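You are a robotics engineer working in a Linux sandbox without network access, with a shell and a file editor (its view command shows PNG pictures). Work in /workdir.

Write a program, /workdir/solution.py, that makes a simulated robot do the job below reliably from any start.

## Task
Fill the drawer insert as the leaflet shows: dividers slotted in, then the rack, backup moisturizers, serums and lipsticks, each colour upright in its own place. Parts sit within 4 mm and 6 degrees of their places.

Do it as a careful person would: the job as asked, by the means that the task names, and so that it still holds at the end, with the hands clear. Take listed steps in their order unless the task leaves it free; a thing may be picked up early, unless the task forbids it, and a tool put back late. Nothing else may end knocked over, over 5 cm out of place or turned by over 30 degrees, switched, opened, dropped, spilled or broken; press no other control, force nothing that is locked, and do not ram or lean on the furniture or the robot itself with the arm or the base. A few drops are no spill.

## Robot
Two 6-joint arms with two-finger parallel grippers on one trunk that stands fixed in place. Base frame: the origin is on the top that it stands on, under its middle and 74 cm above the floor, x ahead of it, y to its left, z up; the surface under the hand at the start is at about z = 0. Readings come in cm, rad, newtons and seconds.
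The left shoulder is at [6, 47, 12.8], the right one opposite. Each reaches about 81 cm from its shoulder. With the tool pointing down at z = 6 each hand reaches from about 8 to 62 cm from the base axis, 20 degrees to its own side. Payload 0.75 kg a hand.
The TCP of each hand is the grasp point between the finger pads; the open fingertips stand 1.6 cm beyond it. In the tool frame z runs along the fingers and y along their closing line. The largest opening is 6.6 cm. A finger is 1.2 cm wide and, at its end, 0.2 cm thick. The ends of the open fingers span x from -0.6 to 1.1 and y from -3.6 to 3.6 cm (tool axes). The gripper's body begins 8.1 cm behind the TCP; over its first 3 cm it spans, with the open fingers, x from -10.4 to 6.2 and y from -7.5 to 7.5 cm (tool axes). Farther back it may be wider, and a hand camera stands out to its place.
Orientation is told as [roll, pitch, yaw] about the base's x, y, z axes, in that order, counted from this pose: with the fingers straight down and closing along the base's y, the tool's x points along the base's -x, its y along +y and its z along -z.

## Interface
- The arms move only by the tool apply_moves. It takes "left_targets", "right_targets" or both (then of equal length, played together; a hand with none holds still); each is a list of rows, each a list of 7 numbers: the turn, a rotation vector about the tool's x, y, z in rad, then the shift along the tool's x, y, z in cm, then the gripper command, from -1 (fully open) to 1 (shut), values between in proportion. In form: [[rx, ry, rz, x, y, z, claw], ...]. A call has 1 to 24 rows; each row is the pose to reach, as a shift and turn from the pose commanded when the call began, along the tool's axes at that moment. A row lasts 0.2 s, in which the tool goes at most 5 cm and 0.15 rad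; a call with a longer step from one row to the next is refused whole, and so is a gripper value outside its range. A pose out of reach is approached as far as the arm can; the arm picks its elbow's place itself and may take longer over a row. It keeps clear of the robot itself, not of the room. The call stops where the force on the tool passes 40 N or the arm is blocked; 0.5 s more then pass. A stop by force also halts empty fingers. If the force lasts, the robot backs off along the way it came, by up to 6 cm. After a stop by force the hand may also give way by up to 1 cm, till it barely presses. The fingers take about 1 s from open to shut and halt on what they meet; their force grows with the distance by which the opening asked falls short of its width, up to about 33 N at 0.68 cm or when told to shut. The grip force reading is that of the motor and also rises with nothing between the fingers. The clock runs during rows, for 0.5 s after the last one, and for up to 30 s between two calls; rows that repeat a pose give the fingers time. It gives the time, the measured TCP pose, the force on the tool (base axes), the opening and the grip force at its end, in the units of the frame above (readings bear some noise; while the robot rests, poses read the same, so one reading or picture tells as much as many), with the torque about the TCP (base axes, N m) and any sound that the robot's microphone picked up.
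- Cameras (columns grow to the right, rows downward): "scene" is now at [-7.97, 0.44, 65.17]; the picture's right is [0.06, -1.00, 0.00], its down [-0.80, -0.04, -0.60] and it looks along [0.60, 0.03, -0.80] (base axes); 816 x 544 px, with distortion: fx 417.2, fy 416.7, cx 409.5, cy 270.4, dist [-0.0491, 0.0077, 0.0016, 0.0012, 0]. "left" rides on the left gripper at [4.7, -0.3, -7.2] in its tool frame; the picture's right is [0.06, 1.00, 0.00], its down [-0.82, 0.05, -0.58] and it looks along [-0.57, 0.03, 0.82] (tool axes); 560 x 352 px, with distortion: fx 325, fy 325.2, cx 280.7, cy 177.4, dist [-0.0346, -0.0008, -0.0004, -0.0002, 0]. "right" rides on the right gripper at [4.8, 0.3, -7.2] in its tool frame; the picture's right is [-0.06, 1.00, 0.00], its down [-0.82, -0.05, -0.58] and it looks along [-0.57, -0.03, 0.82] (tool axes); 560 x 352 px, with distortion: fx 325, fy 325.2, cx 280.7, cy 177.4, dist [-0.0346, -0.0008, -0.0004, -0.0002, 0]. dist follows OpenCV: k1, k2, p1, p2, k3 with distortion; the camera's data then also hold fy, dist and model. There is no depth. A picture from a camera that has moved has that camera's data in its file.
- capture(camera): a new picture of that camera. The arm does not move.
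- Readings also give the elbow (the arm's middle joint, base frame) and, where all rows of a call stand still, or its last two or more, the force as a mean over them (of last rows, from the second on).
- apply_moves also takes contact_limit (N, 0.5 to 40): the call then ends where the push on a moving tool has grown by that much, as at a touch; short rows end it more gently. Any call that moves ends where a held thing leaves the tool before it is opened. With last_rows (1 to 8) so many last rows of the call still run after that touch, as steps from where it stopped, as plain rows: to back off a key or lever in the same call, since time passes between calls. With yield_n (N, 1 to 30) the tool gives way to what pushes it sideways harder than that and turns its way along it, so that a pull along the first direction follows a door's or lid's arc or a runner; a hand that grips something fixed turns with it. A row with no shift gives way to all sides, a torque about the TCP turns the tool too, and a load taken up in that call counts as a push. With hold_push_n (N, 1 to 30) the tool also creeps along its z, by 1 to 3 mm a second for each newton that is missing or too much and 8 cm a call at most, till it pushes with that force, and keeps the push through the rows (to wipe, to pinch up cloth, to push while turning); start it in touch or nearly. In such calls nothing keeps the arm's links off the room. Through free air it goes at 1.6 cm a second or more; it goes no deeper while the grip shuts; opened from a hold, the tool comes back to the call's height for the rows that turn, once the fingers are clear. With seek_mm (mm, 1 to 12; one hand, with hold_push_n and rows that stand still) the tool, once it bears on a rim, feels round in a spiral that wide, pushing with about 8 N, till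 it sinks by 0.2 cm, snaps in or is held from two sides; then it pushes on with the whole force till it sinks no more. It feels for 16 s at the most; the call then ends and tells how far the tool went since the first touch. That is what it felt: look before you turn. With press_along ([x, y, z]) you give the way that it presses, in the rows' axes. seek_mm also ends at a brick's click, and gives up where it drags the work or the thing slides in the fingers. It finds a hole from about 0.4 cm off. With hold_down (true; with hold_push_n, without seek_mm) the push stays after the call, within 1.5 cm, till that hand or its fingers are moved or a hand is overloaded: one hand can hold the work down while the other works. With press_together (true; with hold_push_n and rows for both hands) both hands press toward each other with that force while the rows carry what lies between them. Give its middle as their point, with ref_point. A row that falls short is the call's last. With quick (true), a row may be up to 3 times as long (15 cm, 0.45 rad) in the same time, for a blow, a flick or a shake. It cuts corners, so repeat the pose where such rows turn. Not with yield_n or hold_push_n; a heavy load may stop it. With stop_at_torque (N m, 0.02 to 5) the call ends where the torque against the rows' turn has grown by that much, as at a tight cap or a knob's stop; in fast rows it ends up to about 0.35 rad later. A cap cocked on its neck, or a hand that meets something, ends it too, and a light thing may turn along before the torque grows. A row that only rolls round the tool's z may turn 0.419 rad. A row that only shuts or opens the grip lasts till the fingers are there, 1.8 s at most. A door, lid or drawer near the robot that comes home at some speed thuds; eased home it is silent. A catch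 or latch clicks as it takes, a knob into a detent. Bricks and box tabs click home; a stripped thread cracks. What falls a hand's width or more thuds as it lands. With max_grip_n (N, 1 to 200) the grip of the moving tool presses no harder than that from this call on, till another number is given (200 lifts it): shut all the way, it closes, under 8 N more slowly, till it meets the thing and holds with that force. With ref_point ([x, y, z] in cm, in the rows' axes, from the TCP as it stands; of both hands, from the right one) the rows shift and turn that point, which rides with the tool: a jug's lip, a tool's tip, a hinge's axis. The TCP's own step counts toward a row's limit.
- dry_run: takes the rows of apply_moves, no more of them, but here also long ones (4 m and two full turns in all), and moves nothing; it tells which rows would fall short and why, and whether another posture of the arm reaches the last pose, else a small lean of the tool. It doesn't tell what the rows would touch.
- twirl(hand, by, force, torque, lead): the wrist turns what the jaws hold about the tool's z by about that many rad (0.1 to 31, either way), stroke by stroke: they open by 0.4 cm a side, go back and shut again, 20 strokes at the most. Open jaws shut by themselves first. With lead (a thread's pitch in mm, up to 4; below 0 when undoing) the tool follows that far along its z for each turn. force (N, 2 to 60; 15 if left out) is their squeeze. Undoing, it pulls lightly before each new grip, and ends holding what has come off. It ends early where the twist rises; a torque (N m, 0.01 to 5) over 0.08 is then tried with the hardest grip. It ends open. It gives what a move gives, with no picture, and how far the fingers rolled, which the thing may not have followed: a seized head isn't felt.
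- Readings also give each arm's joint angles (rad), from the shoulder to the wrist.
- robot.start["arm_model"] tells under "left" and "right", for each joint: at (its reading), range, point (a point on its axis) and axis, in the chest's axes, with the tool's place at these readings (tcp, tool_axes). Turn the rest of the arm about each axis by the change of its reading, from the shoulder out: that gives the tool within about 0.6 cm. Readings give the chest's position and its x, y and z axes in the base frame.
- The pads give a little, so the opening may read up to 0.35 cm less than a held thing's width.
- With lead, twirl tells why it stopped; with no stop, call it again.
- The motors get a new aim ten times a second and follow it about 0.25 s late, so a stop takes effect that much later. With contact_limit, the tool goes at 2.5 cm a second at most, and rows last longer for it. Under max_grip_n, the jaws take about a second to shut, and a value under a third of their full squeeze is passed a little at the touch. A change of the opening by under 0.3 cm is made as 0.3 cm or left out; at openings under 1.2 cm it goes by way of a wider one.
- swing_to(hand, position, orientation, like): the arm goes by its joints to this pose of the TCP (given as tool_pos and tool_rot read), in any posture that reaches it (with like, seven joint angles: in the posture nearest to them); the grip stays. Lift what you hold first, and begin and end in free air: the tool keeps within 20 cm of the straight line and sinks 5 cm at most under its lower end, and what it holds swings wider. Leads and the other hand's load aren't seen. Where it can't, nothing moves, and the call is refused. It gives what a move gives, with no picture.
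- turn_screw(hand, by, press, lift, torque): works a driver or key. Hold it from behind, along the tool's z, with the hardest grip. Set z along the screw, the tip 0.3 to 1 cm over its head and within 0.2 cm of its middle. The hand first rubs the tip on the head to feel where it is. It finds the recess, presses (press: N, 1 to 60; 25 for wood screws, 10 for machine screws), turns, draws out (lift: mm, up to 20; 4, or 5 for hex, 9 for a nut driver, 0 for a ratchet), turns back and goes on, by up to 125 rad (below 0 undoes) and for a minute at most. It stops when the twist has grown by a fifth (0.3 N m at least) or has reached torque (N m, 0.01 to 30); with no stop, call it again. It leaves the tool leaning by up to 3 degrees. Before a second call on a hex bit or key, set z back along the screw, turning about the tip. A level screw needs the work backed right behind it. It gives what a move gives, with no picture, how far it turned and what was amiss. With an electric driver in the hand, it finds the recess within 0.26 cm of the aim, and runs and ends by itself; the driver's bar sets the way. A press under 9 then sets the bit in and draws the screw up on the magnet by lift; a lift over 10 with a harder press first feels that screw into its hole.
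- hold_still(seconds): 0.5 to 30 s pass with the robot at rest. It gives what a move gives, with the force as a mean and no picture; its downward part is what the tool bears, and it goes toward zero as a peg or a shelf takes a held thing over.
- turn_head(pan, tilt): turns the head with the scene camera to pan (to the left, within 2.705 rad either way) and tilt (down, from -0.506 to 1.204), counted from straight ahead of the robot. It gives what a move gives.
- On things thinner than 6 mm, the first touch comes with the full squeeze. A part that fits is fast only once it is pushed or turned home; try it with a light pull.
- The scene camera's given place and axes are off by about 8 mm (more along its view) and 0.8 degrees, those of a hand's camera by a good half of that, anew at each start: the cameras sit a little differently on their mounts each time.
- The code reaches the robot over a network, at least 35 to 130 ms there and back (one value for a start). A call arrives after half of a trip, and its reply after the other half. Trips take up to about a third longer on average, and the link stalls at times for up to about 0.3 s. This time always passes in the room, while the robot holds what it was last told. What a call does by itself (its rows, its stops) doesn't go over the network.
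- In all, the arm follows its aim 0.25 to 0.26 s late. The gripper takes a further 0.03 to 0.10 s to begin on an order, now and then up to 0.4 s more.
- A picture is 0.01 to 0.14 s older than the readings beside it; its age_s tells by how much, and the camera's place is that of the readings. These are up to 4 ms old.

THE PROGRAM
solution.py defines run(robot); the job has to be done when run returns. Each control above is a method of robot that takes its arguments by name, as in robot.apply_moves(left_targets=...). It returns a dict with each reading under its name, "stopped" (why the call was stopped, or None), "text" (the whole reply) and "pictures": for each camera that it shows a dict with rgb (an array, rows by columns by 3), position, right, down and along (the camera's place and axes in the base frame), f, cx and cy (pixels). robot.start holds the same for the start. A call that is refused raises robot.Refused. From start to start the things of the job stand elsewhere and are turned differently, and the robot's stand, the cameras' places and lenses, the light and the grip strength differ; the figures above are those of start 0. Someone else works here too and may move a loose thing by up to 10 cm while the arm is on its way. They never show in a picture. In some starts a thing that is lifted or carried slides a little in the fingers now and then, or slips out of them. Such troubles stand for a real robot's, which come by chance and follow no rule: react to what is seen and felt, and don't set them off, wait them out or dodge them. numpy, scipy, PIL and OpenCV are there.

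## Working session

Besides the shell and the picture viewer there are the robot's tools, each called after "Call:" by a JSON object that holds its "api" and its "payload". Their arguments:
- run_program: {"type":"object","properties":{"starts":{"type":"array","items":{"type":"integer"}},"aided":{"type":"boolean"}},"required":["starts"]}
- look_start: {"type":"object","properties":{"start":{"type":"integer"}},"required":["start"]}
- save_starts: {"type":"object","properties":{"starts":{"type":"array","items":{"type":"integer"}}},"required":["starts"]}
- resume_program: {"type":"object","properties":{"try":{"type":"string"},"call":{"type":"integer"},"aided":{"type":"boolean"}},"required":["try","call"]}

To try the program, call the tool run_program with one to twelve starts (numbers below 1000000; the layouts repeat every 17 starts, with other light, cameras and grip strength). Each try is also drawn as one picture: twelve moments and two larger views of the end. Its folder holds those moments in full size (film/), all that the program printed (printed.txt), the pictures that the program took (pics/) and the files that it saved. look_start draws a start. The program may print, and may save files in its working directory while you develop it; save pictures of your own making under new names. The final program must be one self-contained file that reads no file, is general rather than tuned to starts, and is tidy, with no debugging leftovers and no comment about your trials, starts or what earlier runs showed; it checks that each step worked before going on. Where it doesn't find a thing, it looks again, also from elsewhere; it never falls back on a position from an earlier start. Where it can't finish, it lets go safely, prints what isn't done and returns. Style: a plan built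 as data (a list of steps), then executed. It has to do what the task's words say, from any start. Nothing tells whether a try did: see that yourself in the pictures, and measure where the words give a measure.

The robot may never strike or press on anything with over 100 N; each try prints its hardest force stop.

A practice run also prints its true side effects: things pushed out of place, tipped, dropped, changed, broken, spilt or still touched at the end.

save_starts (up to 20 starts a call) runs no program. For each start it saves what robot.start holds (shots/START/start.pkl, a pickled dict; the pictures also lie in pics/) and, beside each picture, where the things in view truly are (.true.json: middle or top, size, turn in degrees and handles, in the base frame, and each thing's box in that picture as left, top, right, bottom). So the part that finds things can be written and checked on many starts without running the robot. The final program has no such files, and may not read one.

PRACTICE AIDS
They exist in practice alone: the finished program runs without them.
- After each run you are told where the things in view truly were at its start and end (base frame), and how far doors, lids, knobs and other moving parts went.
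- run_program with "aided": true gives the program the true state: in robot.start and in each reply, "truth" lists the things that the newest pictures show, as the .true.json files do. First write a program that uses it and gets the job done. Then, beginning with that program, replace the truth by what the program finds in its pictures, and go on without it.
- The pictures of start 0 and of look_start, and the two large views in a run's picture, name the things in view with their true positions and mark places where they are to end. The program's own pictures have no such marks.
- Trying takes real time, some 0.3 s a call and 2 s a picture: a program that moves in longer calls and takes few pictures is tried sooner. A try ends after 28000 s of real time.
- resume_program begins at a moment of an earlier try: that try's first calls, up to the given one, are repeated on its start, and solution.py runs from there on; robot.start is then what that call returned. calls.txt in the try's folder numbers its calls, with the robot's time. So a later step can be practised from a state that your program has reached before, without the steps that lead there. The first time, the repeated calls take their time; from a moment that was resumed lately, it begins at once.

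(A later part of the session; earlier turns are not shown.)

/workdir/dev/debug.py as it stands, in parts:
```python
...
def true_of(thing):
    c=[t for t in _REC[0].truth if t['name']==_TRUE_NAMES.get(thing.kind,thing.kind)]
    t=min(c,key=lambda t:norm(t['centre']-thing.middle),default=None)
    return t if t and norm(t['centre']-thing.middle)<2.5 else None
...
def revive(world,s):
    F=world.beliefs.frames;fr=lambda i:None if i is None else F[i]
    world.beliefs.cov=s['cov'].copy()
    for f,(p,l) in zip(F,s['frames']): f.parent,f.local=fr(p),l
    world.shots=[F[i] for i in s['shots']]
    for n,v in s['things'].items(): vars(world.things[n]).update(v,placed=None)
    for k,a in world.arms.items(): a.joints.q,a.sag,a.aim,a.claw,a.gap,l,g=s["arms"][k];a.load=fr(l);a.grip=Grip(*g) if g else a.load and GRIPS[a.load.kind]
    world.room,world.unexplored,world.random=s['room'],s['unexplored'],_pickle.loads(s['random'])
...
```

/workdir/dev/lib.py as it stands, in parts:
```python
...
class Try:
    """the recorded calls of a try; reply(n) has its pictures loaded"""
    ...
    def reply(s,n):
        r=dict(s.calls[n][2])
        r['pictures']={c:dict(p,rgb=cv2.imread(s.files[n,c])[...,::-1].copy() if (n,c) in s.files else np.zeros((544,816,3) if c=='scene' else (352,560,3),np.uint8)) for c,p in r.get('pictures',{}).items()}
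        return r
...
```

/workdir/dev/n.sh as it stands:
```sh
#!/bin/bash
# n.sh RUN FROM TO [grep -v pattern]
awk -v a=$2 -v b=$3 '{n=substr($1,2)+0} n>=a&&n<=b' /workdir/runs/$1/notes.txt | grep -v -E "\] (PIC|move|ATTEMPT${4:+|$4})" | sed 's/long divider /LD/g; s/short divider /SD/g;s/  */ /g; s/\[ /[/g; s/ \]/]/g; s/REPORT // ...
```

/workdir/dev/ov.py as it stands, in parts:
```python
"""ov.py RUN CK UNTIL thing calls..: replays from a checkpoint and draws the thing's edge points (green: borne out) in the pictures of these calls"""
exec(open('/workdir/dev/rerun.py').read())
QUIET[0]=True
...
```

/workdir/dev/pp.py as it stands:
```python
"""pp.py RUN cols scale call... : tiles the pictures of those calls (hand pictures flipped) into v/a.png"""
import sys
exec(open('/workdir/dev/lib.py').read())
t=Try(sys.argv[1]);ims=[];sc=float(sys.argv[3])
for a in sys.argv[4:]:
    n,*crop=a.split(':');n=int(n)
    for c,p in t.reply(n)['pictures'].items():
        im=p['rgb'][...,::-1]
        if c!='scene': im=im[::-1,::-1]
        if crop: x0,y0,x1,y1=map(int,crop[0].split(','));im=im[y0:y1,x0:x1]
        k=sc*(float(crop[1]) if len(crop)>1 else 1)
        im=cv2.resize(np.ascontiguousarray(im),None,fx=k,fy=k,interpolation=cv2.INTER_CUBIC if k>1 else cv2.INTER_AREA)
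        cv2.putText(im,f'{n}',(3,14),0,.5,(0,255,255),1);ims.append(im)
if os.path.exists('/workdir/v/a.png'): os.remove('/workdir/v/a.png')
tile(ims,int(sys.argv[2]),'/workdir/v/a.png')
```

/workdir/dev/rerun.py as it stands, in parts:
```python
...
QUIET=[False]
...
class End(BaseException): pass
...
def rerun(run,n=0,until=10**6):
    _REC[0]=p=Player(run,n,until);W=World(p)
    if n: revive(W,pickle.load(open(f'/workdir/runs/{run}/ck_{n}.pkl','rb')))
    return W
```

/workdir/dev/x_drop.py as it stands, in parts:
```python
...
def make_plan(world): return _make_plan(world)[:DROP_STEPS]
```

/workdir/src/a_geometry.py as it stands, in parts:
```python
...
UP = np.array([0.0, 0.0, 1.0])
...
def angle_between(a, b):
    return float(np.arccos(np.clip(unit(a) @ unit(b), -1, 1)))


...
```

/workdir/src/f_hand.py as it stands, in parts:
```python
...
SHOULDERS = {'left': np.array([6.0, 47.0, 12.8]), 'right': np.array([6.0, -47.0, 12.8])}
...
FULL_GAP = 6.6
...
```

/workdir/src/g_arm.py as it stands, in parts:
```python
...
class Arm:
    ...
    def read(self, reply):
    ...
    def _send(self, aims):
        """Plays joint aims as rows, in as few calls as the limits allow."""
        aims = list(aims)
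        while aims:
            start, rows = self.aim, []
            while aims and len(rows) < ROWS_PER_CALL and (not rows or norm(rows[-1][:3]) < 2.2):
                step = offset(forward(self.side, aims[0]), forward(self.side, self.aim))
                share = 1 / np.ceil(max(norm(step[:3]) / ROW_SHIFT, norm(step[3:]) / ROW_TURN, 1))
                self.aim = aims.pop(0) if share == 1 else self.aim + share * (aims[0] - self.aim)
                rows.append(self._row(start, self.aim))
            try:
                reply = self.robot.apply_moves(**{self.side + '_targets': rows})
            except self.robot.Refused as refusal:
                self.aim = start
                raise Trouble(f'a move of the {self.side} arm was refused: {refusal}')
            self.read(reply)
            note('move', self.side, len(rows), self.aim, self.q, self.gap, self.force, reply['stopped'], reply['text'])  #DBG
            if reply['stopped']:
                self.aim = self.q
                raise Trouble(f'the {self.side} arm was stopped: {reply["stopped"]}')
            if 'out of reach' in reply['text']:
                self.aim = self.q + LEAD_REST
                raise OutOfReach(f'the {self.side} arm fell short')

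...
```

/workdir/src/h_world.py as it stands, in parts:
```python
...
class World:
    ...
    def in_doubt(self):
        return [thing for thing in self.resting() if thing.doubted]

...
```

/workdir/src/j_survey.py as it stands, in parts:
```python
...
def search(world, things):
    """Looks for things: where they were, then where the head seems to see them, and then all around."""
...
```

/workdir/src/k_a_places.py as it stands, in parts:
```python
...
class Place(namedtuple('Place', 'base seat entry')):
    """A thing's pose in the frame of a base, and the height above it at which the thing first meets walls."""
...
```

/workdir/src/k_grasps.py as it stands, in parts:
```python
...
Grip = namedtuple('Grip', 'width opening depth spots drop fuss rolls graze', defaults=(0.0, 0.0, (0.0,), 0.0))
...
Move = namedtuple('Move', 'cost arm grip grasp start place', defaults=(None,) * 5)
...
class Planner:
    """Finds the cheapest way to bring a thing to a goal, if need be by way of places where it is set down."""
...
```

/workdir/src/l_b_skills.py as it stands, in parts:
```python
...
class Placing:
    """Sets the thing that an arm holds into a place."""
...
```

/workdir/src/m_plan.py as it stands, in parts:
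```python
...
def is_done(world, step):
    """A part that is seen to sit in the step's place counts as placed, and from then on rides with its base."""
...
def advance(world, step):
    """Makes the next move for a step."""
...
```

View /workdir/v/a.png

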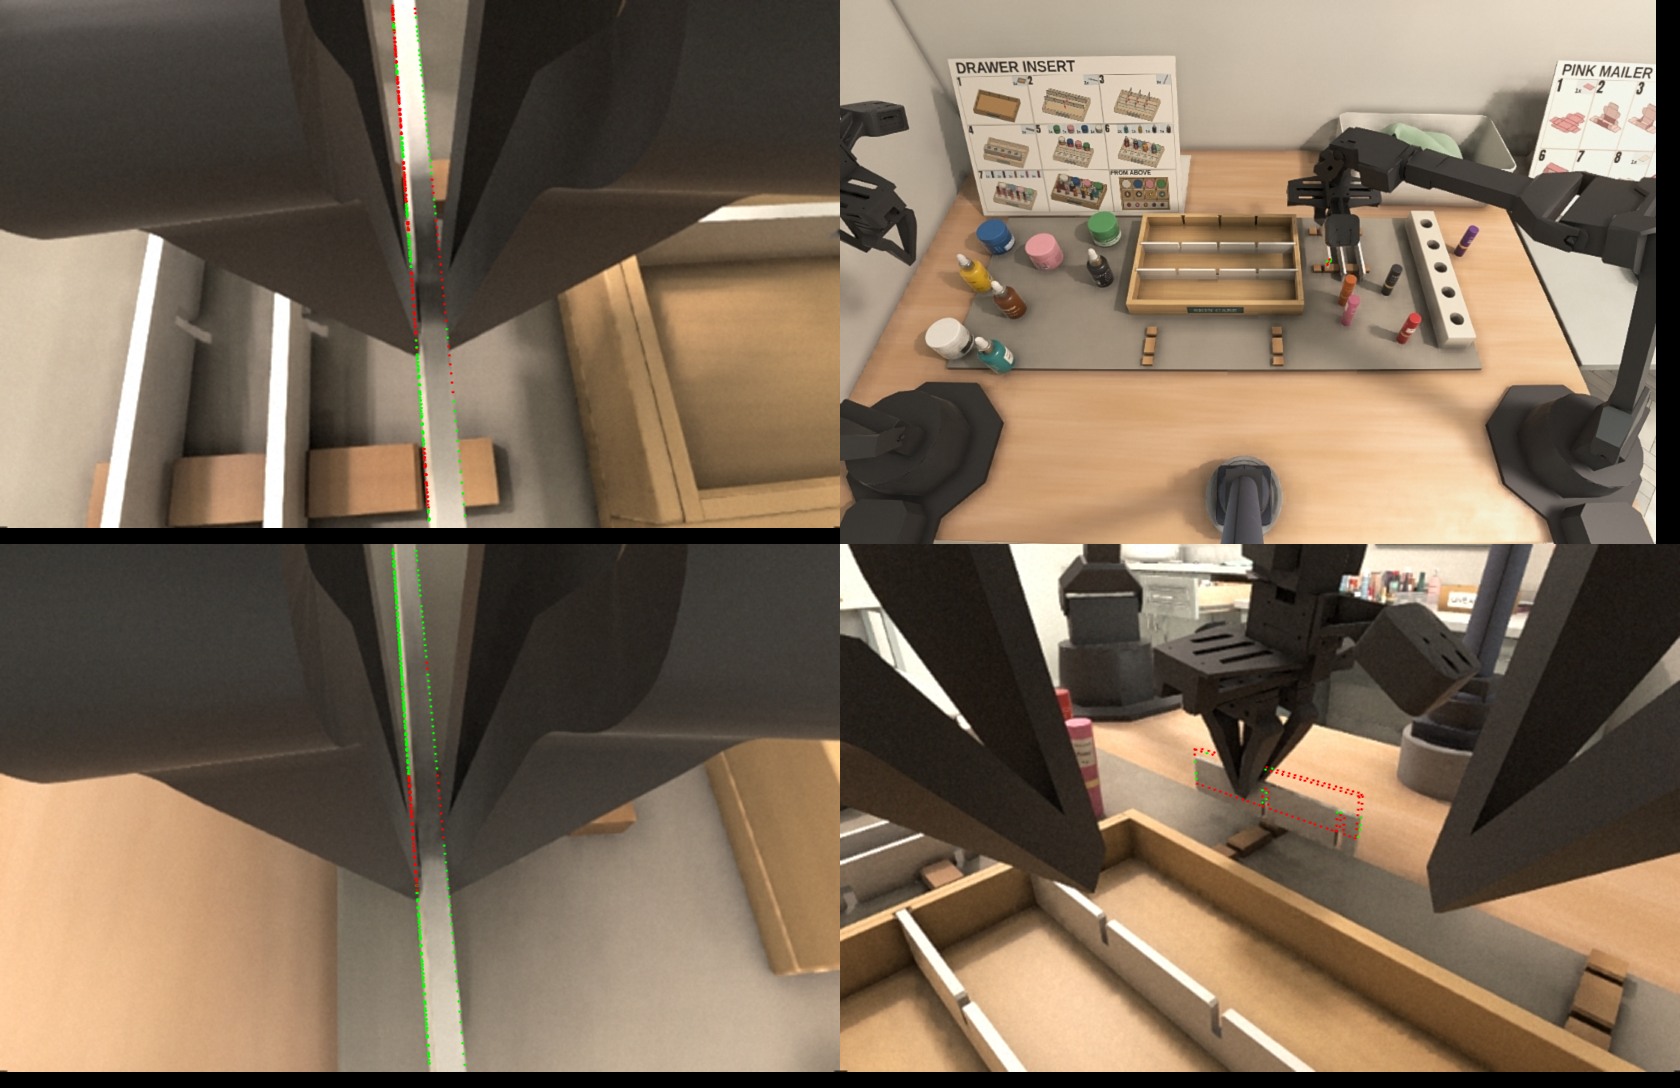

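```bash
cd /workdir && for s in 0 1 3 4 5 8 10; do echo == $s; grep -E "HARNESS DROP|TROUBLE|MEETING|ASTRAY|REPORT passed" runs/022_start$s/notes.txt | cut -c1-110 | awk '{k=$0; sub(/^\[[0-9]+\]/,"",k); if(k!=p) print; p=k}' | head -24; done
```

```text
== 0
[187] TROUBLE not in sight where it was: short divider 1
[213] ASTRAY short divider 1 0.212 40
[213] TROUBLE not in sight where it was: short divider 1
[363] HARNESS DROP short divider 2 [ 43.926 -19.926  15.023]
[370] TROUBLE the short divider 2 is no longer in the fingers
[376] ASTRAY short divider 2 0.125 116
== 1
[81] HARNESS DROP long divider 2 [42.221  5.276 12.419]
[88] TROUBLE the long divider 2 is no longer in the fingers
[93] ASTRAY long divider 2 0.129 157
[122] MEETING 0.482 (array([[ 0.878, -0.339, -0.339, 28.   ],
[142] REPORT passed long divider 2 belief-truth [ 0.06 -0.01 -0.08] true [27.8, 0.6, 18.3] -152.0 46 insert [3
== 3
[358] HARNESS DROP short divider 3 [ 43.63  -20.256  15.062]
[365] TROUBLE the short divider 3 is no longer in the fingers
[371] ASTRAY short divider 3 0.133 104
[545] TROUBLE the short divider 3 has shifted too far in the fingers
[546] TROUBLE there is no place to set the short divider 3 down
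== 4
[203] ASTRAY white jar 0.265 22
[203] TROUBLE not in sight where it was: white jar
[273] HARNESS DROP short divider 3 [ 42.902 -22.217  17.379]
[280] TROUBLE the short divider 3 is no longer in the fingers
[285] ASTRAY short divider 3 0.047 94
[552] TROUBLE the short divider 3 does not go in
[1235] ASTRAY green jar 0.235 25
[1235] TROUBLE not in sight where it was: green jar
[1432] TROUBLE the short divider 3 does not go in
[1995] TROUBLE the short divider 3 has shifted too far in the fingers
[2037] TROUBLE no clear way for the left arm
[2269] TROUBLE the right arm was stopped: stopped in row 19 (right hand): the force on the tool passed its lim
== 5
[121] TROUBLE the left arm was stopped: stopped in row 5 (left hand): the held thing left the tool; the comman
[125] ASTRAY long divider 1 0.196 190
[155] HARNESS DROP long divider 1 [32.91   4.904 12.342]
[162] TROUBLE the long divider 1 is no longer in the fingers
[167] ASTRAY long divider 1 0.063 173
[409] ASTRAY purple lipstick 0.304 25
[409] TROUBLE not in sight where it was: purple lipstick
[535] TROUBLE the fingers missed the rack
[577] ASTRAY pink lipstick 0.299 33
[577] TROUBLE not in sight where it was: pink lipstick
[593] ASTRAY teal serum 0.304 69
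[593] TROUBLE not in sight where it was: teal serum
[597] ASTRAY rack 0.308 149
[622] TROUBLE the fingers missed the rack
== 8
[332] HARNESS DROP short divider 3 [42.87  -9.556 16.063]
[339] TROUBLE the short divider 3 is no longer in the fingers
[345] ASTRAY short divider 3 0.13 99
[373] MEETING 0.225 (array([[-0.878,  0.339, -0.339, 20.   ],
[396] REPORT passed short divider 3 belief-truth [ 0.07 -0.04 -0.12] true [19.8, 0.4, 18.0] -151.0 46 insert [
== 10
[165] HARNESS DROP short divider 2 [ 43.362 -14.217   7.803]
[174] TROUBLE the short divider 2 is no longer in the fingers
[180] ASTRAY short divider 2 0.036 95
```

```bash
cd /workdir && dev/n.sh 022_start3 358 546 'DRY|SETTLE|WATCH|POST|SLIPS' | cut -c1-170 | head -50; echo; dev/n.sh 022_start4 273 460 'DRY|SETTLE|WATCH|POST|SLIPS' | cut -c1-170 | head -40
```

```text
[358] HARNESS DROP SD3 [43.63 -20.256 15.062]
[365] TROUBLE the SD3 is no longer in the fingers
[365] CHECKPOINT SDcpu 210.633
[371] ASTRAY SD3 .133 104
[379] SEARCH SD3 True [44.115 -20.843 2.308] tilt 0 sup .85 [81. 81. 80. 79. 55. -4. -33.]
[386] SEARCH WAY SD3 [257.9 253.5]
[386] MOVE SD3 8.429 ('right', array([2.784, . , 2.631]), array([42.588, -2.579, 1.829]))
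[390] hover SD3 b-t [-.06 .07 -.54] true [43.9, -19.6, 3.2] -1.0 0 insert [39.9, 5.2, 2.8] -90.0
[395] hover SD3 b-t [-.12 .04 -.51] true [43.9, -19.6, 3.2] -1.0 0 insert [39.9, 5.2, 2.8] -90.0
[396] REACHED [.009 .259 -.019 .002 -.003 .]
[397] GRIPPED SD3 .32 [. .211 -.067 -.002 -.005 .]
[400] lifted SD3 b-t [.03 .05 -.11] true [43.7, -19.4, 7.7] -1.0 0 insert [39.9, 5.2, 2.8] -90.0
[407] above SD3 off [-.04 .03 4.74] [.3 2. -.1] b-t [.01 -. .02] true [42.6, -1.9, 7.9] 180.0 2 insert [39.9, 5.2, 2.8] -90.0
[415] above SD3 off [-.09 .12 3.79] [.3 -.6 -.3] b-t [. -.01 -.02] true [42.5, -1.8, 7.0] 180.0 1 insert [39.9, 5.2, 2.8] -90.0
[421] DOWN [.183 .057 .151 -. -.005 -.] [-17. -20.6 -1.7]
[424] down SD3 off [-.04 .03 2.29] [-.4 -.1 -.2] b-t [-.03 -.08 -.03] true [42.6, -1.8, 5.5] 180.0 0 insert [39.9, 5.2, 2.8] -90.0
[426] DOWN [.128 .139 1.396 .008 -.011 -.001] [-1. -.5 16.5]
[429] down SD3 off [-.03 .05 1.39] [-. .3 -.3] b-t [. -.06 -.04] true [42.7, -1.7, 4.6] 180.0 1 insert [40.0, 5.3, 2.8] -90.0
[431] DOWN [.042 .119 1.305 .006 -.014 -.] [-14.5 -17.1 10.9]
[434] down SD3 off [-.12 .05 1.4] [-.1 2.2 -.3] b-t [-.11 -.06 -.03] true [42.8, -1.6, 4.6] 180.0 2 insert [40.0, 5.4, 2.8] -90.0
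[436] DOWN [.059 .144 1.378 .009 -.015 -.] [-14.7 -18.2 10.4]
[439] down SD3 off [.02 .04 1.34] [.5 .6 -.3] b-t [-. -.07 .03] true [42.9, -1.5, 4.5] -180.0 1 insert [40.1, 5.5, 2.8] -89.0
[439] AGAIN
[443] down SD3 off [-.22 .07 3.86] [-.3 .4 .1] b-t [.06 -.02 .05] true [42.7, -1.5, 7.0] -179.0 1 insert [40.2, 5.5, 2.8] -89.0
[447] above SD3 off [-.16 -.03 3.44] [.4 -.2 .2] b-t [.11 -.03 .04] true [42.7, -1.6, 6.6] -179.0 1 insert [40.2, 5.5, 2.8] -89.0
[448] DOWN [-.186 .099 -.142 -.004 -.003 -.002] [-13.1 -16.6 -1.8]
[451] down SD3 off [-.39 .05 2.03] [.2 .2 .1] b-t [.08 -.04 .03] true [42.5, -1.5, 5.2] -179.0 1 insert [40.2, 5.5, 2.8] -89.0
[453] DOWN [-.071 .341 1.388 .005 -.014 .008] [-11.8 -11.7 11.3]
[456] down SD3 off [-.39 .09 1.39] [.4 .7 .7] b-t [-.04 -.09 -.01] true [42.9, -1.2, 4.6] -178.0 1 insert [40.4, 5.7, 2.8] -89.0
[458] DOWN [.062 .116 1.368 .003 -.013 .005] [-14.7 -18.9 11.]
[461] down SD3 off [-.05 .03 1.37] [-.4 .5 -.2] b-t [.01 -.03 -.03] true [43.3, -1.2, 4.6] -179.0 1 insert [40.5, 5.8, 2.8] -89.0
[463] DOWN [.101 .144 1.327 .007 -.016 .002] [-7.6 -10.4 12.8]
[466] down SD3 off [.01 .05 1.35] [. .6 -.3] b-t [-.01 -.01 .05] true [43.5, -1.1, 4.5] -179.0 1 insert [40.6, 5.9, 2.8] -89.0
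[466] AGAIN
[470] down SD3 off [-.04 -.07 3.5] [-.4 .5 -.3] b-t [.04 -.11 .01] true [43.4, -1.1, 6.7] -179.0 1 insert [40.6, 5.9, 2.8] -89.0
[478] above SD3 off [-.22 -.12 3.34] [.3 .1 .] b-t [.05 -.07 .05] true [43.2, -1.2, 6.5] -179.0 2 insert [40.6, 5.9, 2.8] -89.0
[479] DOWN [.111 .184 .57 .009 -.01 -.002] [-15.4 -20. 2.5]
[482] down SD3 off [-.14 .06 2.7] [.4 -.2 -.2] b-t [-.07 -.1 -.] true [43.4, -1.0, 5.9] -179.0 1 insert [40.6, 5.9, 2.8] -89.0
[482] AGAIN
[486] down SD3 off [.09 .19 4.23] [.1 .2 -.4] b-t [-.03 -.06 .04] true [43.6, -.9, 7.4] -179.0 1 insert [40.6, 5.9, 2.8] -89.0
[494] above SD3 off [-.21 .11 3.56] [.5 .1 -.2] b-t [-.04 -.06 .07] true [43.3, -1.0, 6.7] -179.0 1 insert [40.6, 5.9, 2.8] -89.0
[498] DOWN [.262 -.045 -.128 . -.002 -.005] [-8.4 -11.3 -1.7]
[501] down SD3 off [.02 .04 2.01] [-.1 -.1 -.4] b-t [-. -.1 .01] true [43.5, -1.0, 5.2] -179.0 1 insert [40.6, 5.9, 2.8] -89.0
[503] DOWN [.186 .193 1.322 .013 -.021 .001] [.5 1.6 15.1]
[506] down SD3 off [. .05 1.35] [.3 .6 -.4] b-t [.05 .02 .06] true [43.7, -.9, 4.5] -178.0 1 insert [40.8, 6.1, 2.8] -88.0
[508] DOWN [.202 .245 1.378 .012 -.02 .002] [-14.2 -18.8 9.9]
[511] down SD3 off [-.02 .02 1.34] [.4 .7 -.2] b-t [-.04 . .04] true [44.0, -.7, 4.5] -178.0 1 insert [41.0, 6.3, 2.8] -88.0
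[513] DOWN [.212 .18 1.296 .012 -.019 .] [-9.2 -10.9 10.]
[516] down SD3 off [-.04 .02 1.34] [.8 .5 -.2] b-t [-.1 -.08 .04] true [44.2, -.5, 4.5] -178.0 2 insert [41.1, 6.4, 2.8] -87.0
[516] AGAIN

[273] HARNESS DROP SD3 [42.902 -22.217 17.379]
[280] TROUBLE the SD3 is no longer in the fingers
[280] CHECKPOINT SDcpu 213.105
[285] ASTRAY SD3 .047 94
[293] SEARCH SD3 True [43.561 -22.5 2.271] tilt 0 sup .76 [52. 37. 30. 29. -.]
[300] SEARCH WAY SD3 [418.3 416.2]
[300] MOVE SD1 8.155 ('right', array([-2.579, . , 2.443]), array([41.723, .705, 1.729]))
[300] MOVE SD3 13.261 ('right', array([-2.643, . , 2.706]), array([20.971, 11.176, .831]))
[304] hover SD1 b-t [.43 .13 .07] true [43.6, -26.1, 2.3] .0 0 insert [39.8, .3, 2.8] -90.0
[308] hover SD1 b-t [.43 .11 .07] true [43.6, -26.1, 2.3] .0 0 insert [39.8, .3, 2.8] -90.0
[309] REACHED [.077 -.024 .154 .004 -.003 .002]
[310] GRIPPED SD1 .31 [.014 -.042 -.008 -.001 . .002]
[313] lifted SD1 b-t [.44 .06 .07] true [43.4, -26.3, 7.0] .0 0 insert [39.8, .3, 2.8] -90.0
[319] above SD1 off [-.31 .04 4.33] [-.8 . .3] b-t [.07 -.11 .01] true [42.2, .5, 7.5] .0 1 insert [39.8, .3, 2.8] -90.0
[327] above SD1 off [-.39 .03 3.22] [-.4 .2 -.2] b-t [.09 -.03 .1] true [42.1, .4, 6.3] .0 1 insert [39.8, .3, 2.8] -90.0
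[330] DOWN [.039 .065 .035 .003 -.001 -.002] [-10.8 -18.3 -2.7]
[333] down SD1 off [-.21 .08 2.4] [. -3.8 -.7] b-t [-.04 .01 .18] true [42.3, .4, 5.4] -1.0 4 insert [39.8, .3, 2.8] -90.0
[333] AGAIN
[337] down SD1 off [.15 -.14 3.91] [.2 . .3] b-t [.13 -.11 -.02] true [42.6, .3, 7.1] .0 0 insert [39.8, .3, 2.8] -90.0
[342] above SD1 off [-.26 -.05 3.33] [. .3 -.1] b-t [.02 -.12 .01] true [42.3, .4, 6.5] .0 0 insert [39.8, .3, 2.8] -90.0
[343] DOWN [.079 -.038 -.032 .001 -.006 .002] [-13.1 -18.8 -3.1]
[346] down SD1 off [-.08 -.07 2.15] [-.3 -1.7 -.] b-t [.05 -.13 .03] true [42.4, .4, 5.3] .0 2 insert [39.8, .3, 2.8] -90.0
[348] DOWN [.035 .243 1.443 .014 -.008 -.01] [-8.7 -12.6 14.1]
[351] down SD1 off [. .13 1.39] [-.1 .3 -1.8] b-t [.07 -.03 -.03] true [42.5, .6, 4.6] -2.0 0 insert [39.8, .4, 2.8] -90.0
[353] DOWN [.054 -.059 .104 -.001 -.004 -.008] [-5.4 -8.2 3.]
[356] down SD1 off [. -.08 .08] [-.6 .2 .3] b-t [.06 -.03 .06] true [42.5, .4, 3.2] .0 0 insert [39.8, .4, 2.8] -90.0
[362] left SD1 off [-.02 -.03 -.01] [.4 .3 .1] b-t [.04 -.1 -.04] true [42.6, .5, 3.2] .0 0 insert [39.9, .4, 2.8] -90.0
[362] CHECKPOINT SDcpu 278.871
[362] MOVE SD3 9.07 ('right', array([-1.921, . , 2.443]), array([41.977, -6.215, 1.821]))
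[366] hover SD3 b-t [.4 .05 -.01] true [43.3, -22.5, 2.3] .0 0 insert [39.9, .4, 2.8] -90.0
[370] hover SD3 b-t [.4 .08 .01] true [43.3, -22.5, 2.3] .0 0 insert [39.9, .4, 2.8] -90.0
[371] REACHED [-.01 -.017 -.128 . .004 -.005]
[372] GRIPPED SD3 .31 [.001 -.008 -.148 .001 .002 -.005]
[375] lifted SD3 b-t [.15 .08 .51] true [43.2, -22.5, 6.7] .0 0 insert [39.9, .4, 2.8] -90.0
[382] above SD3 off [-.41 -.07 3.82] [.5 -1. .1] b-t [.04 -.05 .1] true [42.3, -6.7, 6.9] -180.0 1 insert [39.9, .4, 2.8] -90.0
[386] above SD3 off [-.26 .01 3.46] [. .2 -.1] b-t [.01 -.06 .05] true [42.5, -6.6, 6.6] -180.0 0 insert [39.9, .4, 2.8] -90.0
[387] DOWN [.049 .356 .717 .013 -.016 .005] [-6.6 -5. 7.5]
[390] down SD3 off [-.06 .42 2.86] [.8 -. .7] b-t [.11 -.06 .04] true [42.6, -6.2, 6.0] -179.0 1 insert [39.9, .4, 2.8] -90.0
[390] AGAIN
[394] down SD3 off [-.01 -.02 3.7] [-.4 -. -.4] b-t [.07 .03 -.02] true [42.7, -6.7, 6.9] 180.0 0 insert [39.9, .4, 2.8] -90.0
```

```bash
cd /workdir && dev/n.sh 022_start5 515 886 'DRY|SETTLE|WATCH|POST|SLIPS' | grep -E "hover rack|GRIPPED|REACHED|MOVE|lifted|left rack" | cut -c1-170 | head -40; dev/n.sh 022_start5 100 156 'DRY|SETTLE|WATCH|POST|SLIPS' | cut -c1-170 | head -30
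```

```text
[523] MOVE rack 3.533 ('right', array([-2.757, -1.353, 2.05]), None)
[527] hover rack b-t [-.22 .15 .69] true [36.9, -34.4, 3.0] .0 0 insert [39.8, 5.4, 2.8] -90.0
[531] hover rack b-t [-.23 .17 .59] true [36.9, -34.4, 3.0] .0 0 insert [39.8, 5.4, 2.8] -90.0
[532] REACHED [.062 .027 .063 .002 -.004 .003]
[533] GRIPPED rack 4.69 [-.027 .005 -.117 . . .002]
[573] MOVE rack 2.735 ('right', array([-2.757, -1.353, 2.05]), None)
[577] hover rack b-t [.31 .02 1.57] true [36.9, -34.4, 3.0] .0 0 insert [39.8, 5.4, 2.8] -90.0
[585] MOVE rack 5.64 ('right', array([-2.757, -1.353, 2.05]), None)
[589] hover rack b-t [.42 -.04 1.29] true [36.9, -34.4, 3.0] .0 0 insert [39.8, 5.4, 2.8] -90.0
[593] hover rack b-t [-.23 -.17 .58] true [36.9, -34.4, 3.0] .0 0 insert [39.8, 5.4, 2.8] -90.0
[609] MOVE rack 6.722 ('right', array([-2.757, -1.353, 2.05]), None)
[613] hover rack b-t [-1.27 .05 .94] true [36.9, -34.4, 3.0] .0 0 insert [39.8, 5.4, 2.8] -90.0
[617] hover rack b-t [-1.21 .04 .42] true [36.9, -34.4, 3.0] .0 0 insert [39.8, 5.4, 2.8] -90.0
[619] REACHED [.057 -.061 .056 .001 .005 -.002]
[620] GRIPPED rack 4.93 [.114 .023 .008 .007 -.004 -.009]
[634] MOVE rack 6.779 ('right', array([-2.757, -1.353, 2.05]), None)
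[638] hover rack b-t [-.55 .05 .97] true [36.9, -34.5, 3.0] 1.0 0 insert [39.8, 5.4, 2.8] -90.0
[642] hover rack b-t [-1.14 . .4] true [36.9, -34.5, 3.0] 1.0 0 insert [39.8, 5.4, 2.8] -90.0
[644] REACHED [.022 .015 .105 .003 -.003 -.003]
[645] GRIPPED rack 4.91 [.059 .014 .065 .01 -.005 -.008]
[657] MOVE rack 7.247 ('right', array([-2.52 , -1.359, 2.05]), None)
[661] hover rack b-t [-1.3 .01 1.08] true [37.0, -34.6, 3.0] 1.0 0 insert [39.8, 5.4, 2.8] -90.0
[665] hover rack b-t [-1.27 -.03 .64] true [37.0, -34.6, 3.0] 1.0 0 insert [39.8, 5.4, 2.8] -90.0
[667] REACHED [.025 .054 .037 .004 -.003 .]
[668] GRIPPED rack 5.13 [.024 .034 .007 .004 -.002 .]
[681] MOVE rack 7.196 ('right', array([-2.757, -1.353, 2.05]), None)
[685] hover rack b-t [-.71 .01 1.01] true [37.0, -34.7, 3.0] 1.0 0 insert [39.8, 5.4, 2.8] -90.0
[689] hover rack b-t [-1.2 . .43] true [37.0, -34.7, 3.0] 1.0 0 insert [39.8, 5.4, 2.8] -90.0
[691] REACHED [.179 .01 -.003 .003 -. .002]
[692] GRIPPED rack 4.95 [.168 .03 -.053 .005 . .]
[704] MOVE rack 7.294 ('right', array([-2.757, -1.353, 2.05]), None)
[708] hover rack b-t [-.71 .12 .97] true [37.0, -34.8, 3.0] 2.0 0 insert [39.8, 5.4, 2.8] -90.0
[712] hover rack b-t [-1.26 .16 .42] true [37.0, -34.8, 3.0] 2.0 0 insert [39.8, 5.4, 2.8] -90.0
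[714] REACHED [-.042 .004 -.064 .007 .003 -.006]
[715] GRIPPED rack 4.93 [-.014 .035 -.051 .01 -.004 -.012]
[752] MOVE rack inf None
[752] MOVE rack 6.135 ('right', array([.367, . , 4.629]), array([32.697, 5.449, 1.841]))
[792] REACHED [.038 .065 .059 .001 -.008 -.003]
[793] GRIPPED purple lipstick 1.76 [-.024 .205 -.043 .006 -.002 -.005]
[796] lifted purple lipstick
[102] down LD2 off [-.06 -.02 .14] [. -.4 .1] b-t [-.05 -.02 .14] true [42.5, 5.4, 3.2] -90.0 1 insert [39.7, 5.4, 2.8] -90.0
[108] left LD2 off [-.01 .03 .05] [.1 -.2 .] b-t [.01 .03 .04] true [42.5, 5.4, 3.2] -90.0 0 insert [39.7, 5.4, 2.8] -90.0
[108] CHECKPOINT LDcpu 91.248
[109] MOVE LD1 4.394 ('left', array([1.74, . , 2.45]), array([36.349, 5.248, 1.788]))
[114] hover LD1 b-t [-.01 .08 .02] true [25.2, 5.4, 2.3] -90.0 0 insert [39.7, 5.4, 2.8] -90.0
[118] hover LD1 b-t [-.01 .07 -.04] true [25.2, 5.4, 2.3] -90.0 0 insert [39.7, 5.4, 2.8] -90.0
[119] REACHED [.111 -.051 -.14 .002 .002 -.]
[120] GRIPPED LD1 .33 [.019 -.057 -.173 .002 .006 -.]
[121] TROUBLE the left arm was stopped: stopped in row 5 (left hand): the held thing left the tool; the commanded pose is now the measured one
[121] CHECKPOINT LDcpu 93.78
[125] ASTRAY LD1 .196 190
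[133] SEARCH LD1 True [24.974 5.307 2.323] tilt 0 sup .72 [288. 287. 96. 93. 89. -103.]
[140] MOVE LD1 4.601 ('left', array([1.74, . , 2.45]), array([36.386, 5.306, 1.787]))
[144] hover LD1 b-t [-.06 .12 .11] true [25.2, 5.3, 2.3] -90.0 0 insert [39.7, 5.4, 2.8] -90.0
[148] hover LD1 b-t [-.05 .13 .06] true [25.2, 5.3, 2.3] -90.0 0 insert [39.7, 5.4, 2.8] -90.0
[149] REACHED [-.041 .133 .015 -.006 .005 .005]
[150] GRIPPED LD1 .33 [.056 .173 -.027 -.008 .005 .005]
[153] lifted LD1 b-t [. .06 .02] true [25.2, 5.5, 6.6] -90.0 1 insert [39.7, 5.4, 2.8] -90.0
[155] HARNESS DROP LD1 [32.91 4.904 12.342]
```

```bash
cd /workdir && for s in 5 2 0; do grep -E "(ATTEMPT|SEARCH) rack" runs/022_start$s/notes.txt | sed 's/  */ /g' | cut -c1-150 | head -14; echo; done; export OMP_NUM_THREADS=1; python3 dev/pp.py 022_start5 3 1 49 52 55 57:200,50,760,402 526 530
```

```text
[57] ATTEMPT rack [ 36.539 -34.451 3.22 ] [ 36.688 -34.18 3.195] -0.004 0.787 0.613 581 1.53 360.354
[57] ATTEMPT rack [ 36.427 -34.583 3.22 ] [ 36.689 -34.178 3.196] -0.004 2.358 0.614 591 1.527 364.049
[57] ATTEMPT rack [ 36.872 -34.072 3.22 ] [ 36.544 -34.376 3.203] -0.0 -2.356 0.631 602 1.536 377.336
[57] ATTEMPT rack [ 37.77 -34.177 3.22 ] [ 36.676 -34.375 3.1 ] 0.105 -0.781 0.614 545 1.534 351.088
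[57] ATTEMPT rack [ 36.544 -34.326 3.203] [ 36.698 -34.179 3.176] -0.005 0.786 0.593 560 1.526 342.735
[57] SEARCH rack True [ 36.544 -34.376 3.203] tilt 90 sup 0.63 [377. 364. 360. 351. 343.]
[549] ATTEMPT rack [ 36.358 -34.129 3.22 ] [ 36.682 -34.207 3.269] 0.004 -0.784 0.446 563 0.874 172.624
[549] ATTEMPT rack [ 36.745 -34.08 3.22 ] [ 36.628 -33.854 3.201] 0.003 -2.357 0.537 500 0.812 202.501
[549] ATTEMPT rack [ 36.621 -34.409 3.22 ] [ 36.629 -33.82 3.186] -0.005 0.785 0.569 489 0.811 215.533
[549] ATTEMPT rack [ 36.919 -34.347 3.22 ] [ 36.624 -33.819 3.186] -0.005 2.356 0.562 478 0.811 209.156
[549] ATTEMPT rack [ 36.629 -33.87 3.186] [ 36.624 -33.847 3.174] -0.0 -2.357 0.517 450 0.812 181.895
[549] ATTEMPT rack [ 36.481 -34.337 3.82 ] [ 36.849 -34.561 3.799] 0.198 -0.776 0.543 521 0.881 215.245
[549] ATTEMPT rack [ 36.716 -34.133 4.892] [ 36.831 -34.548 3.812] 0.194 -2.366 0.546 521 0.88 216.311
[549] ATTEMPT rack [ 36.279 -34.15 5.857] [ 36.563 -33.608 5.798] -0.001 0.781 0.631 564 0.695 255.908

[57] ATTEMPT rack [ 36.339 -34.182 2.975] [ 36.578 -34.344 2.981] 1.0 -3.129 0.419 850 0.451 157.923
[57] ATTEMPT rack [ 35.838 -34.072 3.22 ] [ 36.175 -34.1 3.185] -0.014 0.784 0.387 621 0.35 95.217
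[57] ATTEMPT rack [ 35.638 -34.09 3.22 ] [ 36.169 -34.117 3.192] -0.012 2.352 0.377 626 0.35 89.471
[57] ATTEMPT rack [ 36.49 -34.552 3.22 ] [ 36.144 -34.225 3.238] 0.012 -0.793 0.34 634 0.355 66.81
[57] ATTEMPT rack [ 31.378 -34.399 2.97 ] [ 31.397 -34.396 3.017] 1.0 -3.124 0.332 808 0.33 65.076
[57] ATTEMPT rack [ 41.777 -34.289 2.992] [ 41.804 -34.279 3.079] 1.0 -3.12 0.371 776 0.198 78.04
[57] ATTEMPT rack [23.057 37.895 2.975] [23.307 35.392 3.375] 1.0 1.66 0.09 791 -0.018 -59.681
[57] ATTEMPT rack [ 31.378 -34.399 2.97 ] [ 31.397 -34.396 3.017] 1.0 -3.124 0.332 808 -0.04 2.305
[57] ATTEMPT rack [ 41.777 -34.289 2.992] [ 41.804 -34.279 3.079] 1.0 -3.12 0.371 776 -0.166 -8.804
[57] ATTEMPT rack [ 36.578 -34.344 2.981] [ 36.577 -34.355 3.046] 1.0 -3.125 0.424 849 0.042 60.698
[57] SEARCH rack False [0. 0. 2.075] tilt 0 sup 0.42 [158. 95. 89. 78. 67. 65. 52. 2. -9. -60.]
[58] ATTEMPT rack [ 36.582 -34.43 2.975] [ 36.632 -34.411 2.975] 1.0 -3.131 0.892 140 0.801 116.561
[58] ATTEMPT rack [ 35.558 -34.453 3.22 ] [ 36.256 -34.099 3.23 ] 0.003 -2.348 0.645 103 0.646 61.536
[58] ATTEMPT rack [ 36.356 -33.206 3.22 ] [ 36.252 -34.097 3.23 ] 0.003 -0.781 0.64 103 0.644 60.962

[57] ATTEMPT rack [ 34.91 -37.758 2.975] [ 34.665 -38.08 3.274] 1.0 -2.642 0.852 659 1.489 527.839
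[57] ATTEMPT rack [ 35.142 -37.689 3.22 ] [ 34.73 -38.229 3.074] 0.036 -0.271 0.584 368 1.433 250.165
[57] ATTEMPT rack [ 34.606 -37.844 3.22 ] [ 34.619 -38.059 3.135] 0.123 -1.833 0.636 370 1.4 267.008
[57] ATTEMPT rack [ 34.951 -38.412 3.22 ] [ 34.617 -37.979 3.094] -0.112 1.31 0.623 415 1.364 272.863
[57] ATTEMPT rack [ 30.171 -40.696 3.317] [ 30.11 -40.746 3.408] 0.999 -2.649 0.671 591 0.94 314.269
[57] ATTEMPT rack [ 39.159 -35.465 3.232] [ 39.159 -35.476 3.299] 1.0 -2.643 0.687 662 1.106 381.006
[57] SEARCH rack True [ 34.665 -38.08 3.274] tilt 2 sup 0.85 [528. 381. 314. 273. 267. 250.]
```

View /workdir/v/a.png

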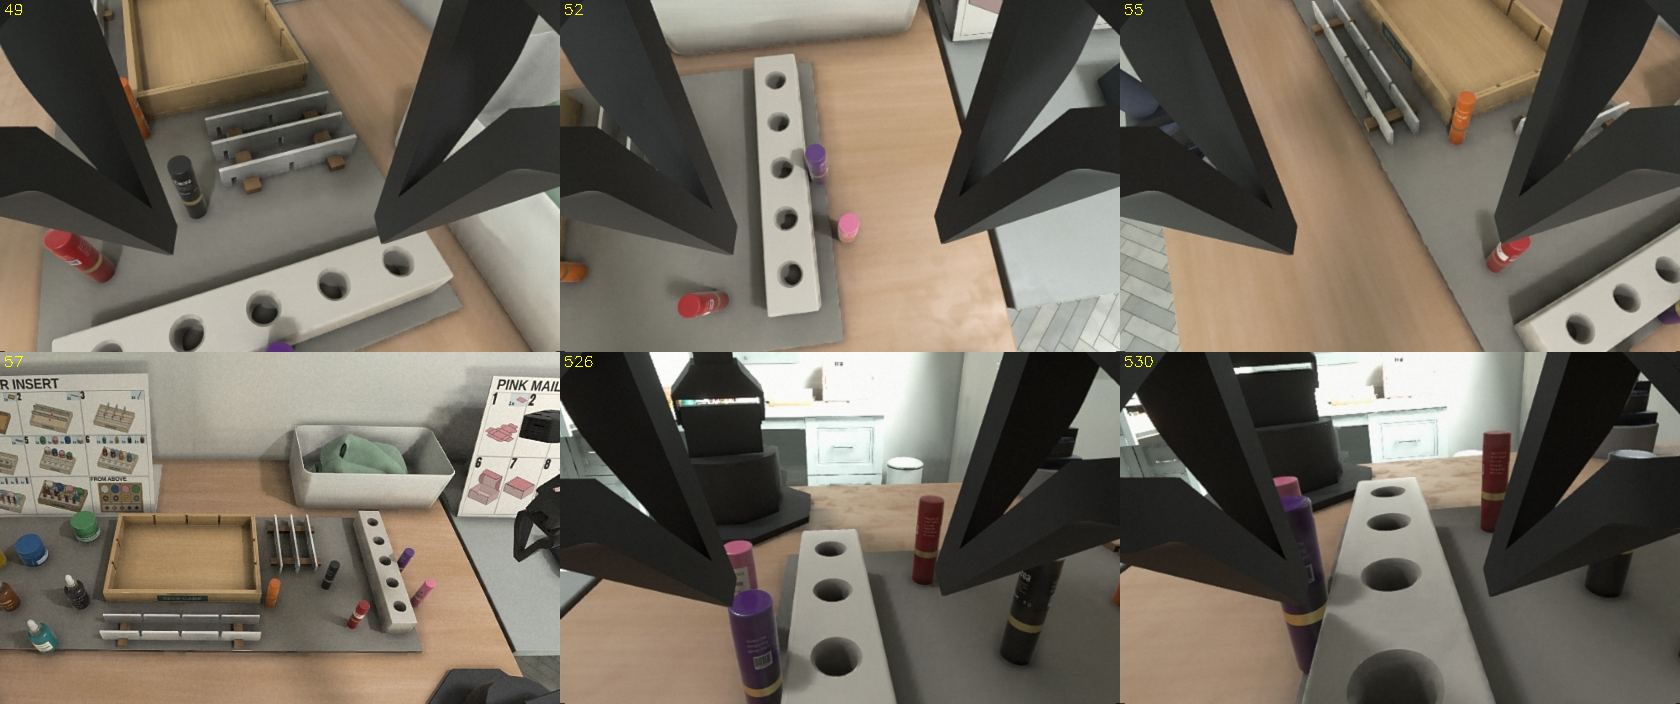

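```bash
cd /workdir && cat > dev/again.py <<'E'
"""again.py OUT RUN..: replays each transfer of aided tries with the present vision code; rows (run, n, label, thing, old b-t, new b-t, tilt error) go to OUT"""
exec(open('/workdir/dev/rerun.py').read())
import re,io,contextlib
QUIET[0]=not os.environ.get('V')
class Loose(Player):
    def step(s):
        s.n+=1
        if s.n>=len(s.t.calls) or s.n>s.until: raise End('end')
        nm,k,r=s.t.calls[s.n]
        if nm=='apply_moves' and 'refused' not in r:
            for side in SHOULDERS:
                if side+'_targets' in k: s.W.arms[side].read(r)
        return nm,k
    def capture(s,camera):
        while True:
            nm,k=s.step()
            if nm=='capture':
                if k['camera']!=camera: raise End('other camera')
                r=s.t.reply(s.n)
                if r.get('truth') and camera=='scene': s.truth=r['truth']['things'] if isinstance(r['truth'],dict) else r['truth']
                return r
def set_gap(arm,gap):
    s=arm.robot;arm.claw=float(np.clip(1-2*gap/FULL_GAP,-1,1))
    while True:
        nm,k=s.step()
        if nm=='capture': raise End('capture before grip')
        rows=k.get(arm.side+'_targets')
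        if nm=='apply_moves' and rows and len(rows)==2 and np.abs(np.array(rows)[:,:6]).max()<1e-6 and abs(rows[0][6]-arm.claw)<1e-6: return
Arm.set_gap=set_gap;Arm.follow=lambda *a:None;Arm.can_follow=lambda *a:True
travel=lambda *a,**k:None;Lookout=lambda *a:type('L',(),dict(take_post=lambda *a:None))();Placing.check_room=lambda s:None;World.review=lambda *a:None
def settle(*a):
    n=_REC[0].n;return OLD[min((k for k in OLD if k>n),default=max(OLD))][0]=='above'
def report(world,label,thing,base=None,seat=None):
    n=_REC[0].n
    if n not in OLD or OLD[n][0]!=label: raise End(f'label {label} at {n}')
    t,i=true_of(thing),true_of(world.insert)
    if t and i and OLD[n][1] is not None:
        d=thing.middle-world.insert.middle-np.array(t['centre'])+i['centre'];tilt=np.degrees(angle_between(thing.T[:3,2],UP))-t['tilt']
        ROWS.append((RUN,n,label,thing.kind,OLD[n][1],d,tilt))
        if not QUIET[0]: print('   ',n,label,thing.name,OLD[n][1],d.round(2),round(tilt,1))
ROWS=[]
_first=Planner.first_move
def first_move(s,place):
    f=f'/workdir/dev/cache/move_{RUN}_{CK}_{s.thing.name}.pkl';W=s.world
    if not os.path.exists(f):
        m=_first(s,place);pickle.dump((m.cost,m.arm and m.arm.side,m.grip and tuple(m.grip),m.grasp,m.start,m.place and (m.place.base.name,m.place.seat,m.place.entry)),open(f,'wb'))
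    c,a,g,G,T,p=pickle.load(open(f,'rb'))
    return Move(c,W.arms.get(a),g and Grip(*g),G,T,p and Place(W.things[p[0]],*p[1:]))
Planner.first_move=first_move
for RUN in sys.argv[2:]:
    RUN,*only=RUN.split(':');OLD={};cks=[]
    for l in open(f'/workdir/runs/{RUN}/notes.txt'):
        if m:=re.match(r'\[(\d+)\] REPORT (\w+)',l):
            b=re.search(r'belief-truth \[([^]]*)\]',l);OLD[int(m[1])]=(m[2],b and np.array(b[1].split(),float))
        if m:=re.match(r'\[(\d+)\] CHECKPOINT (.*) cpu',l): cks.append((int(m[1]),m[2]))
    t=Try(RUN)
    for (CK,part),(end,_) in zip(cks,cks[1:]):
        if part=='survey' or end==CK or only and str(CK) not in only: continue
        _REC[0]=p=Loose.__new__(Loose);p.__dict__.update(t=t,n=CK,start=t.reply(0),f=None,truth=[],until=min(end,CK+110));p.W=W=World(p)
        revive(W,pickle.load(open(f'/workdir/runs/{RUN}/ck_{CK}.pkl','rb')))
        if W.in_doubt() or any(a.load for a in W.arms.values()): continue
        step=next((s for s in make_plan(W) if not is_done(W,s) and s.part==part),None)
        try: step and advance(W,step)
        except (End,Trouble) as e:
            if not QUIET[0] or isinstance(e,Trouble): print(RUN,CK,p.n,e)
pickle.dump(ROWS,open(sys.argv[1],'wb'))
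E
cat > dev/cmp.py <<'E'
import pickle,sys,glob,numpy as np
np.set_printoptions(precision=2,suppress=True,linewidth=200)
R=[{r[:2]:r for f in glob.glob(a+'*.pkl') for r in pickle.load(open(f,'rb'))} for a in sys.argv[1:]]
keys=set.intersection(*map(set,R));print([len(r) for r in R],len(keys))
for kind,label in sorted({(R[0][k][3],R[0][k][2]) for k in keys}):
    ks=[k for k in keys if (R[0][k][3],R[0][k][2])==(kind,label)];out=f'{kind[:6]:7}{label:7}{len(ks):3}'
    for r in R:
        d=np.array([r[k][5] for k in ks]);t=np.array([r[k][6] for k in ks])
        out+=f' | rms {np.sqrt((d**2).mean(0))} z {d[:,2].mean():+.2f} max {np.abs(d).max():.2f} tilt {np.sqrt((t**2).mean()):.1f}'
    print(out)
E
cat > dev/ag.sh <<'E'
#!/bin/bash
# ag.sh TAG RUN..: again.py on two cores
export OMP_NUM_THREADS=1;t=$1;shift;a=();b=();k=0
for r in "$@"; do if ((k++%2)); then a+=($r); else b+=($r); fi; done
python3 /workdir/dev/again.py /tmp/ag_${t}_a.pkl "${a[@]}" & python3 /workdir/dev/again.py /tmp/ag_${t}_b.pkl "${b[@]}"; wait
E
chmod +x dev/ag.sh; rm -rf /tmp/src_old; cp -r src /tmp/src_old; export OMP_NUM_THREADS=1; time V=1 python3 dev/again.py /tmp/x.pkl 022_start10:57 | grep -v WATCH; grep CHECKP runs/022_start10/notes.txt | head -4
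```

```text
[57] MOVE long divider 1 4.529 ('left', array([-0.66,  0.  ,  2.45]), array([42.434,  5.298,  1.762]))
[57] MOVE long divider 2 4.521 ('left', array([-0.66,  0.  ,  2.45]), array([42.434,  5.298,  1.762]))
    61 hover long divider 2 [-0.02  0.07  0.06] [-0.02  0.07  0.06] 0.1
    65 hover long divider 2 [-0.03  0.07  0.03] [-0.03  0.07  0.03] 0.1
[65] REACHED [ 0.077  0.1    2.306  0.007 -0.012 -0.005]
[67] GRIPPED long divider 2 0.31 [ 0.078  0.082 -0.012 -0.002  0.001  0.002]
    70 lifted long divider 2 [-0.    0.01 -0.01] [-0.    0.01 -0.01] 0.2
    76 above long divider 2 [ 0.06 -0.05 -0.03] [ 0.06 -0.05 -0.03] 0.2
    80 above long divider 2 [-0.02 -0.05  0.07] [-0.02 -0.05  0.07] -0.6
[80] DOWN [ 0.046 -0.053  0.96   0.004 -0.007  0.002] [ 1.3 -2.3  4.4]
    87 down long divider 2 [-0.03  0.   -0.01] [-0.03  0.   -0.01] -0.8
[87] DOWN [-0.063  0.002  1.951  0.004 -0.002  0.002] [ 5.  -4.8  3.3]
    91 down long divider 2 [-0.14 -0.04  0.11] [-0.14 -0.04  0.11] -0.5
    97 left long divider 2 [-0.01  0.07  0.04] [-0.01  0.07  0.04] 0.1
[57] CHECKPOINT survey cpu 77.071
[57] CHECKPOINT long divider cpu 77.075
[97] CHECKPOINT long divider cpu 92.722
[148] CHECKPOINT short divider cpu 116.164
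real	0m10.719s
user	0m10.479s
sys	0m0.221s
```

```bash
cd /workdir && sed -i 's/if part==.survey. or end==CK or/if part=="survey" or end==CK or CK>600 or/' dev/again.py && time dev/ag.sh old 022_start0 022_start1 022_start2 022_start3 022_start4 022_start5 022_start8 022_start10 && python3 dev/cmp.py /tmp/ag_old
```

```text
022_start1 65 88 the long divider 2 is no longer in the fingers
022_start3 340 365 the short divider 3 is no longer in the fingers
022_start5 512 534 the fingers missed the rack
022_start10 148 174 the short divider 2 is no longer in the fingers
Still running in the background as job /tmp/bash_jobs.1000/02377184ca2c (pid 4189).
```

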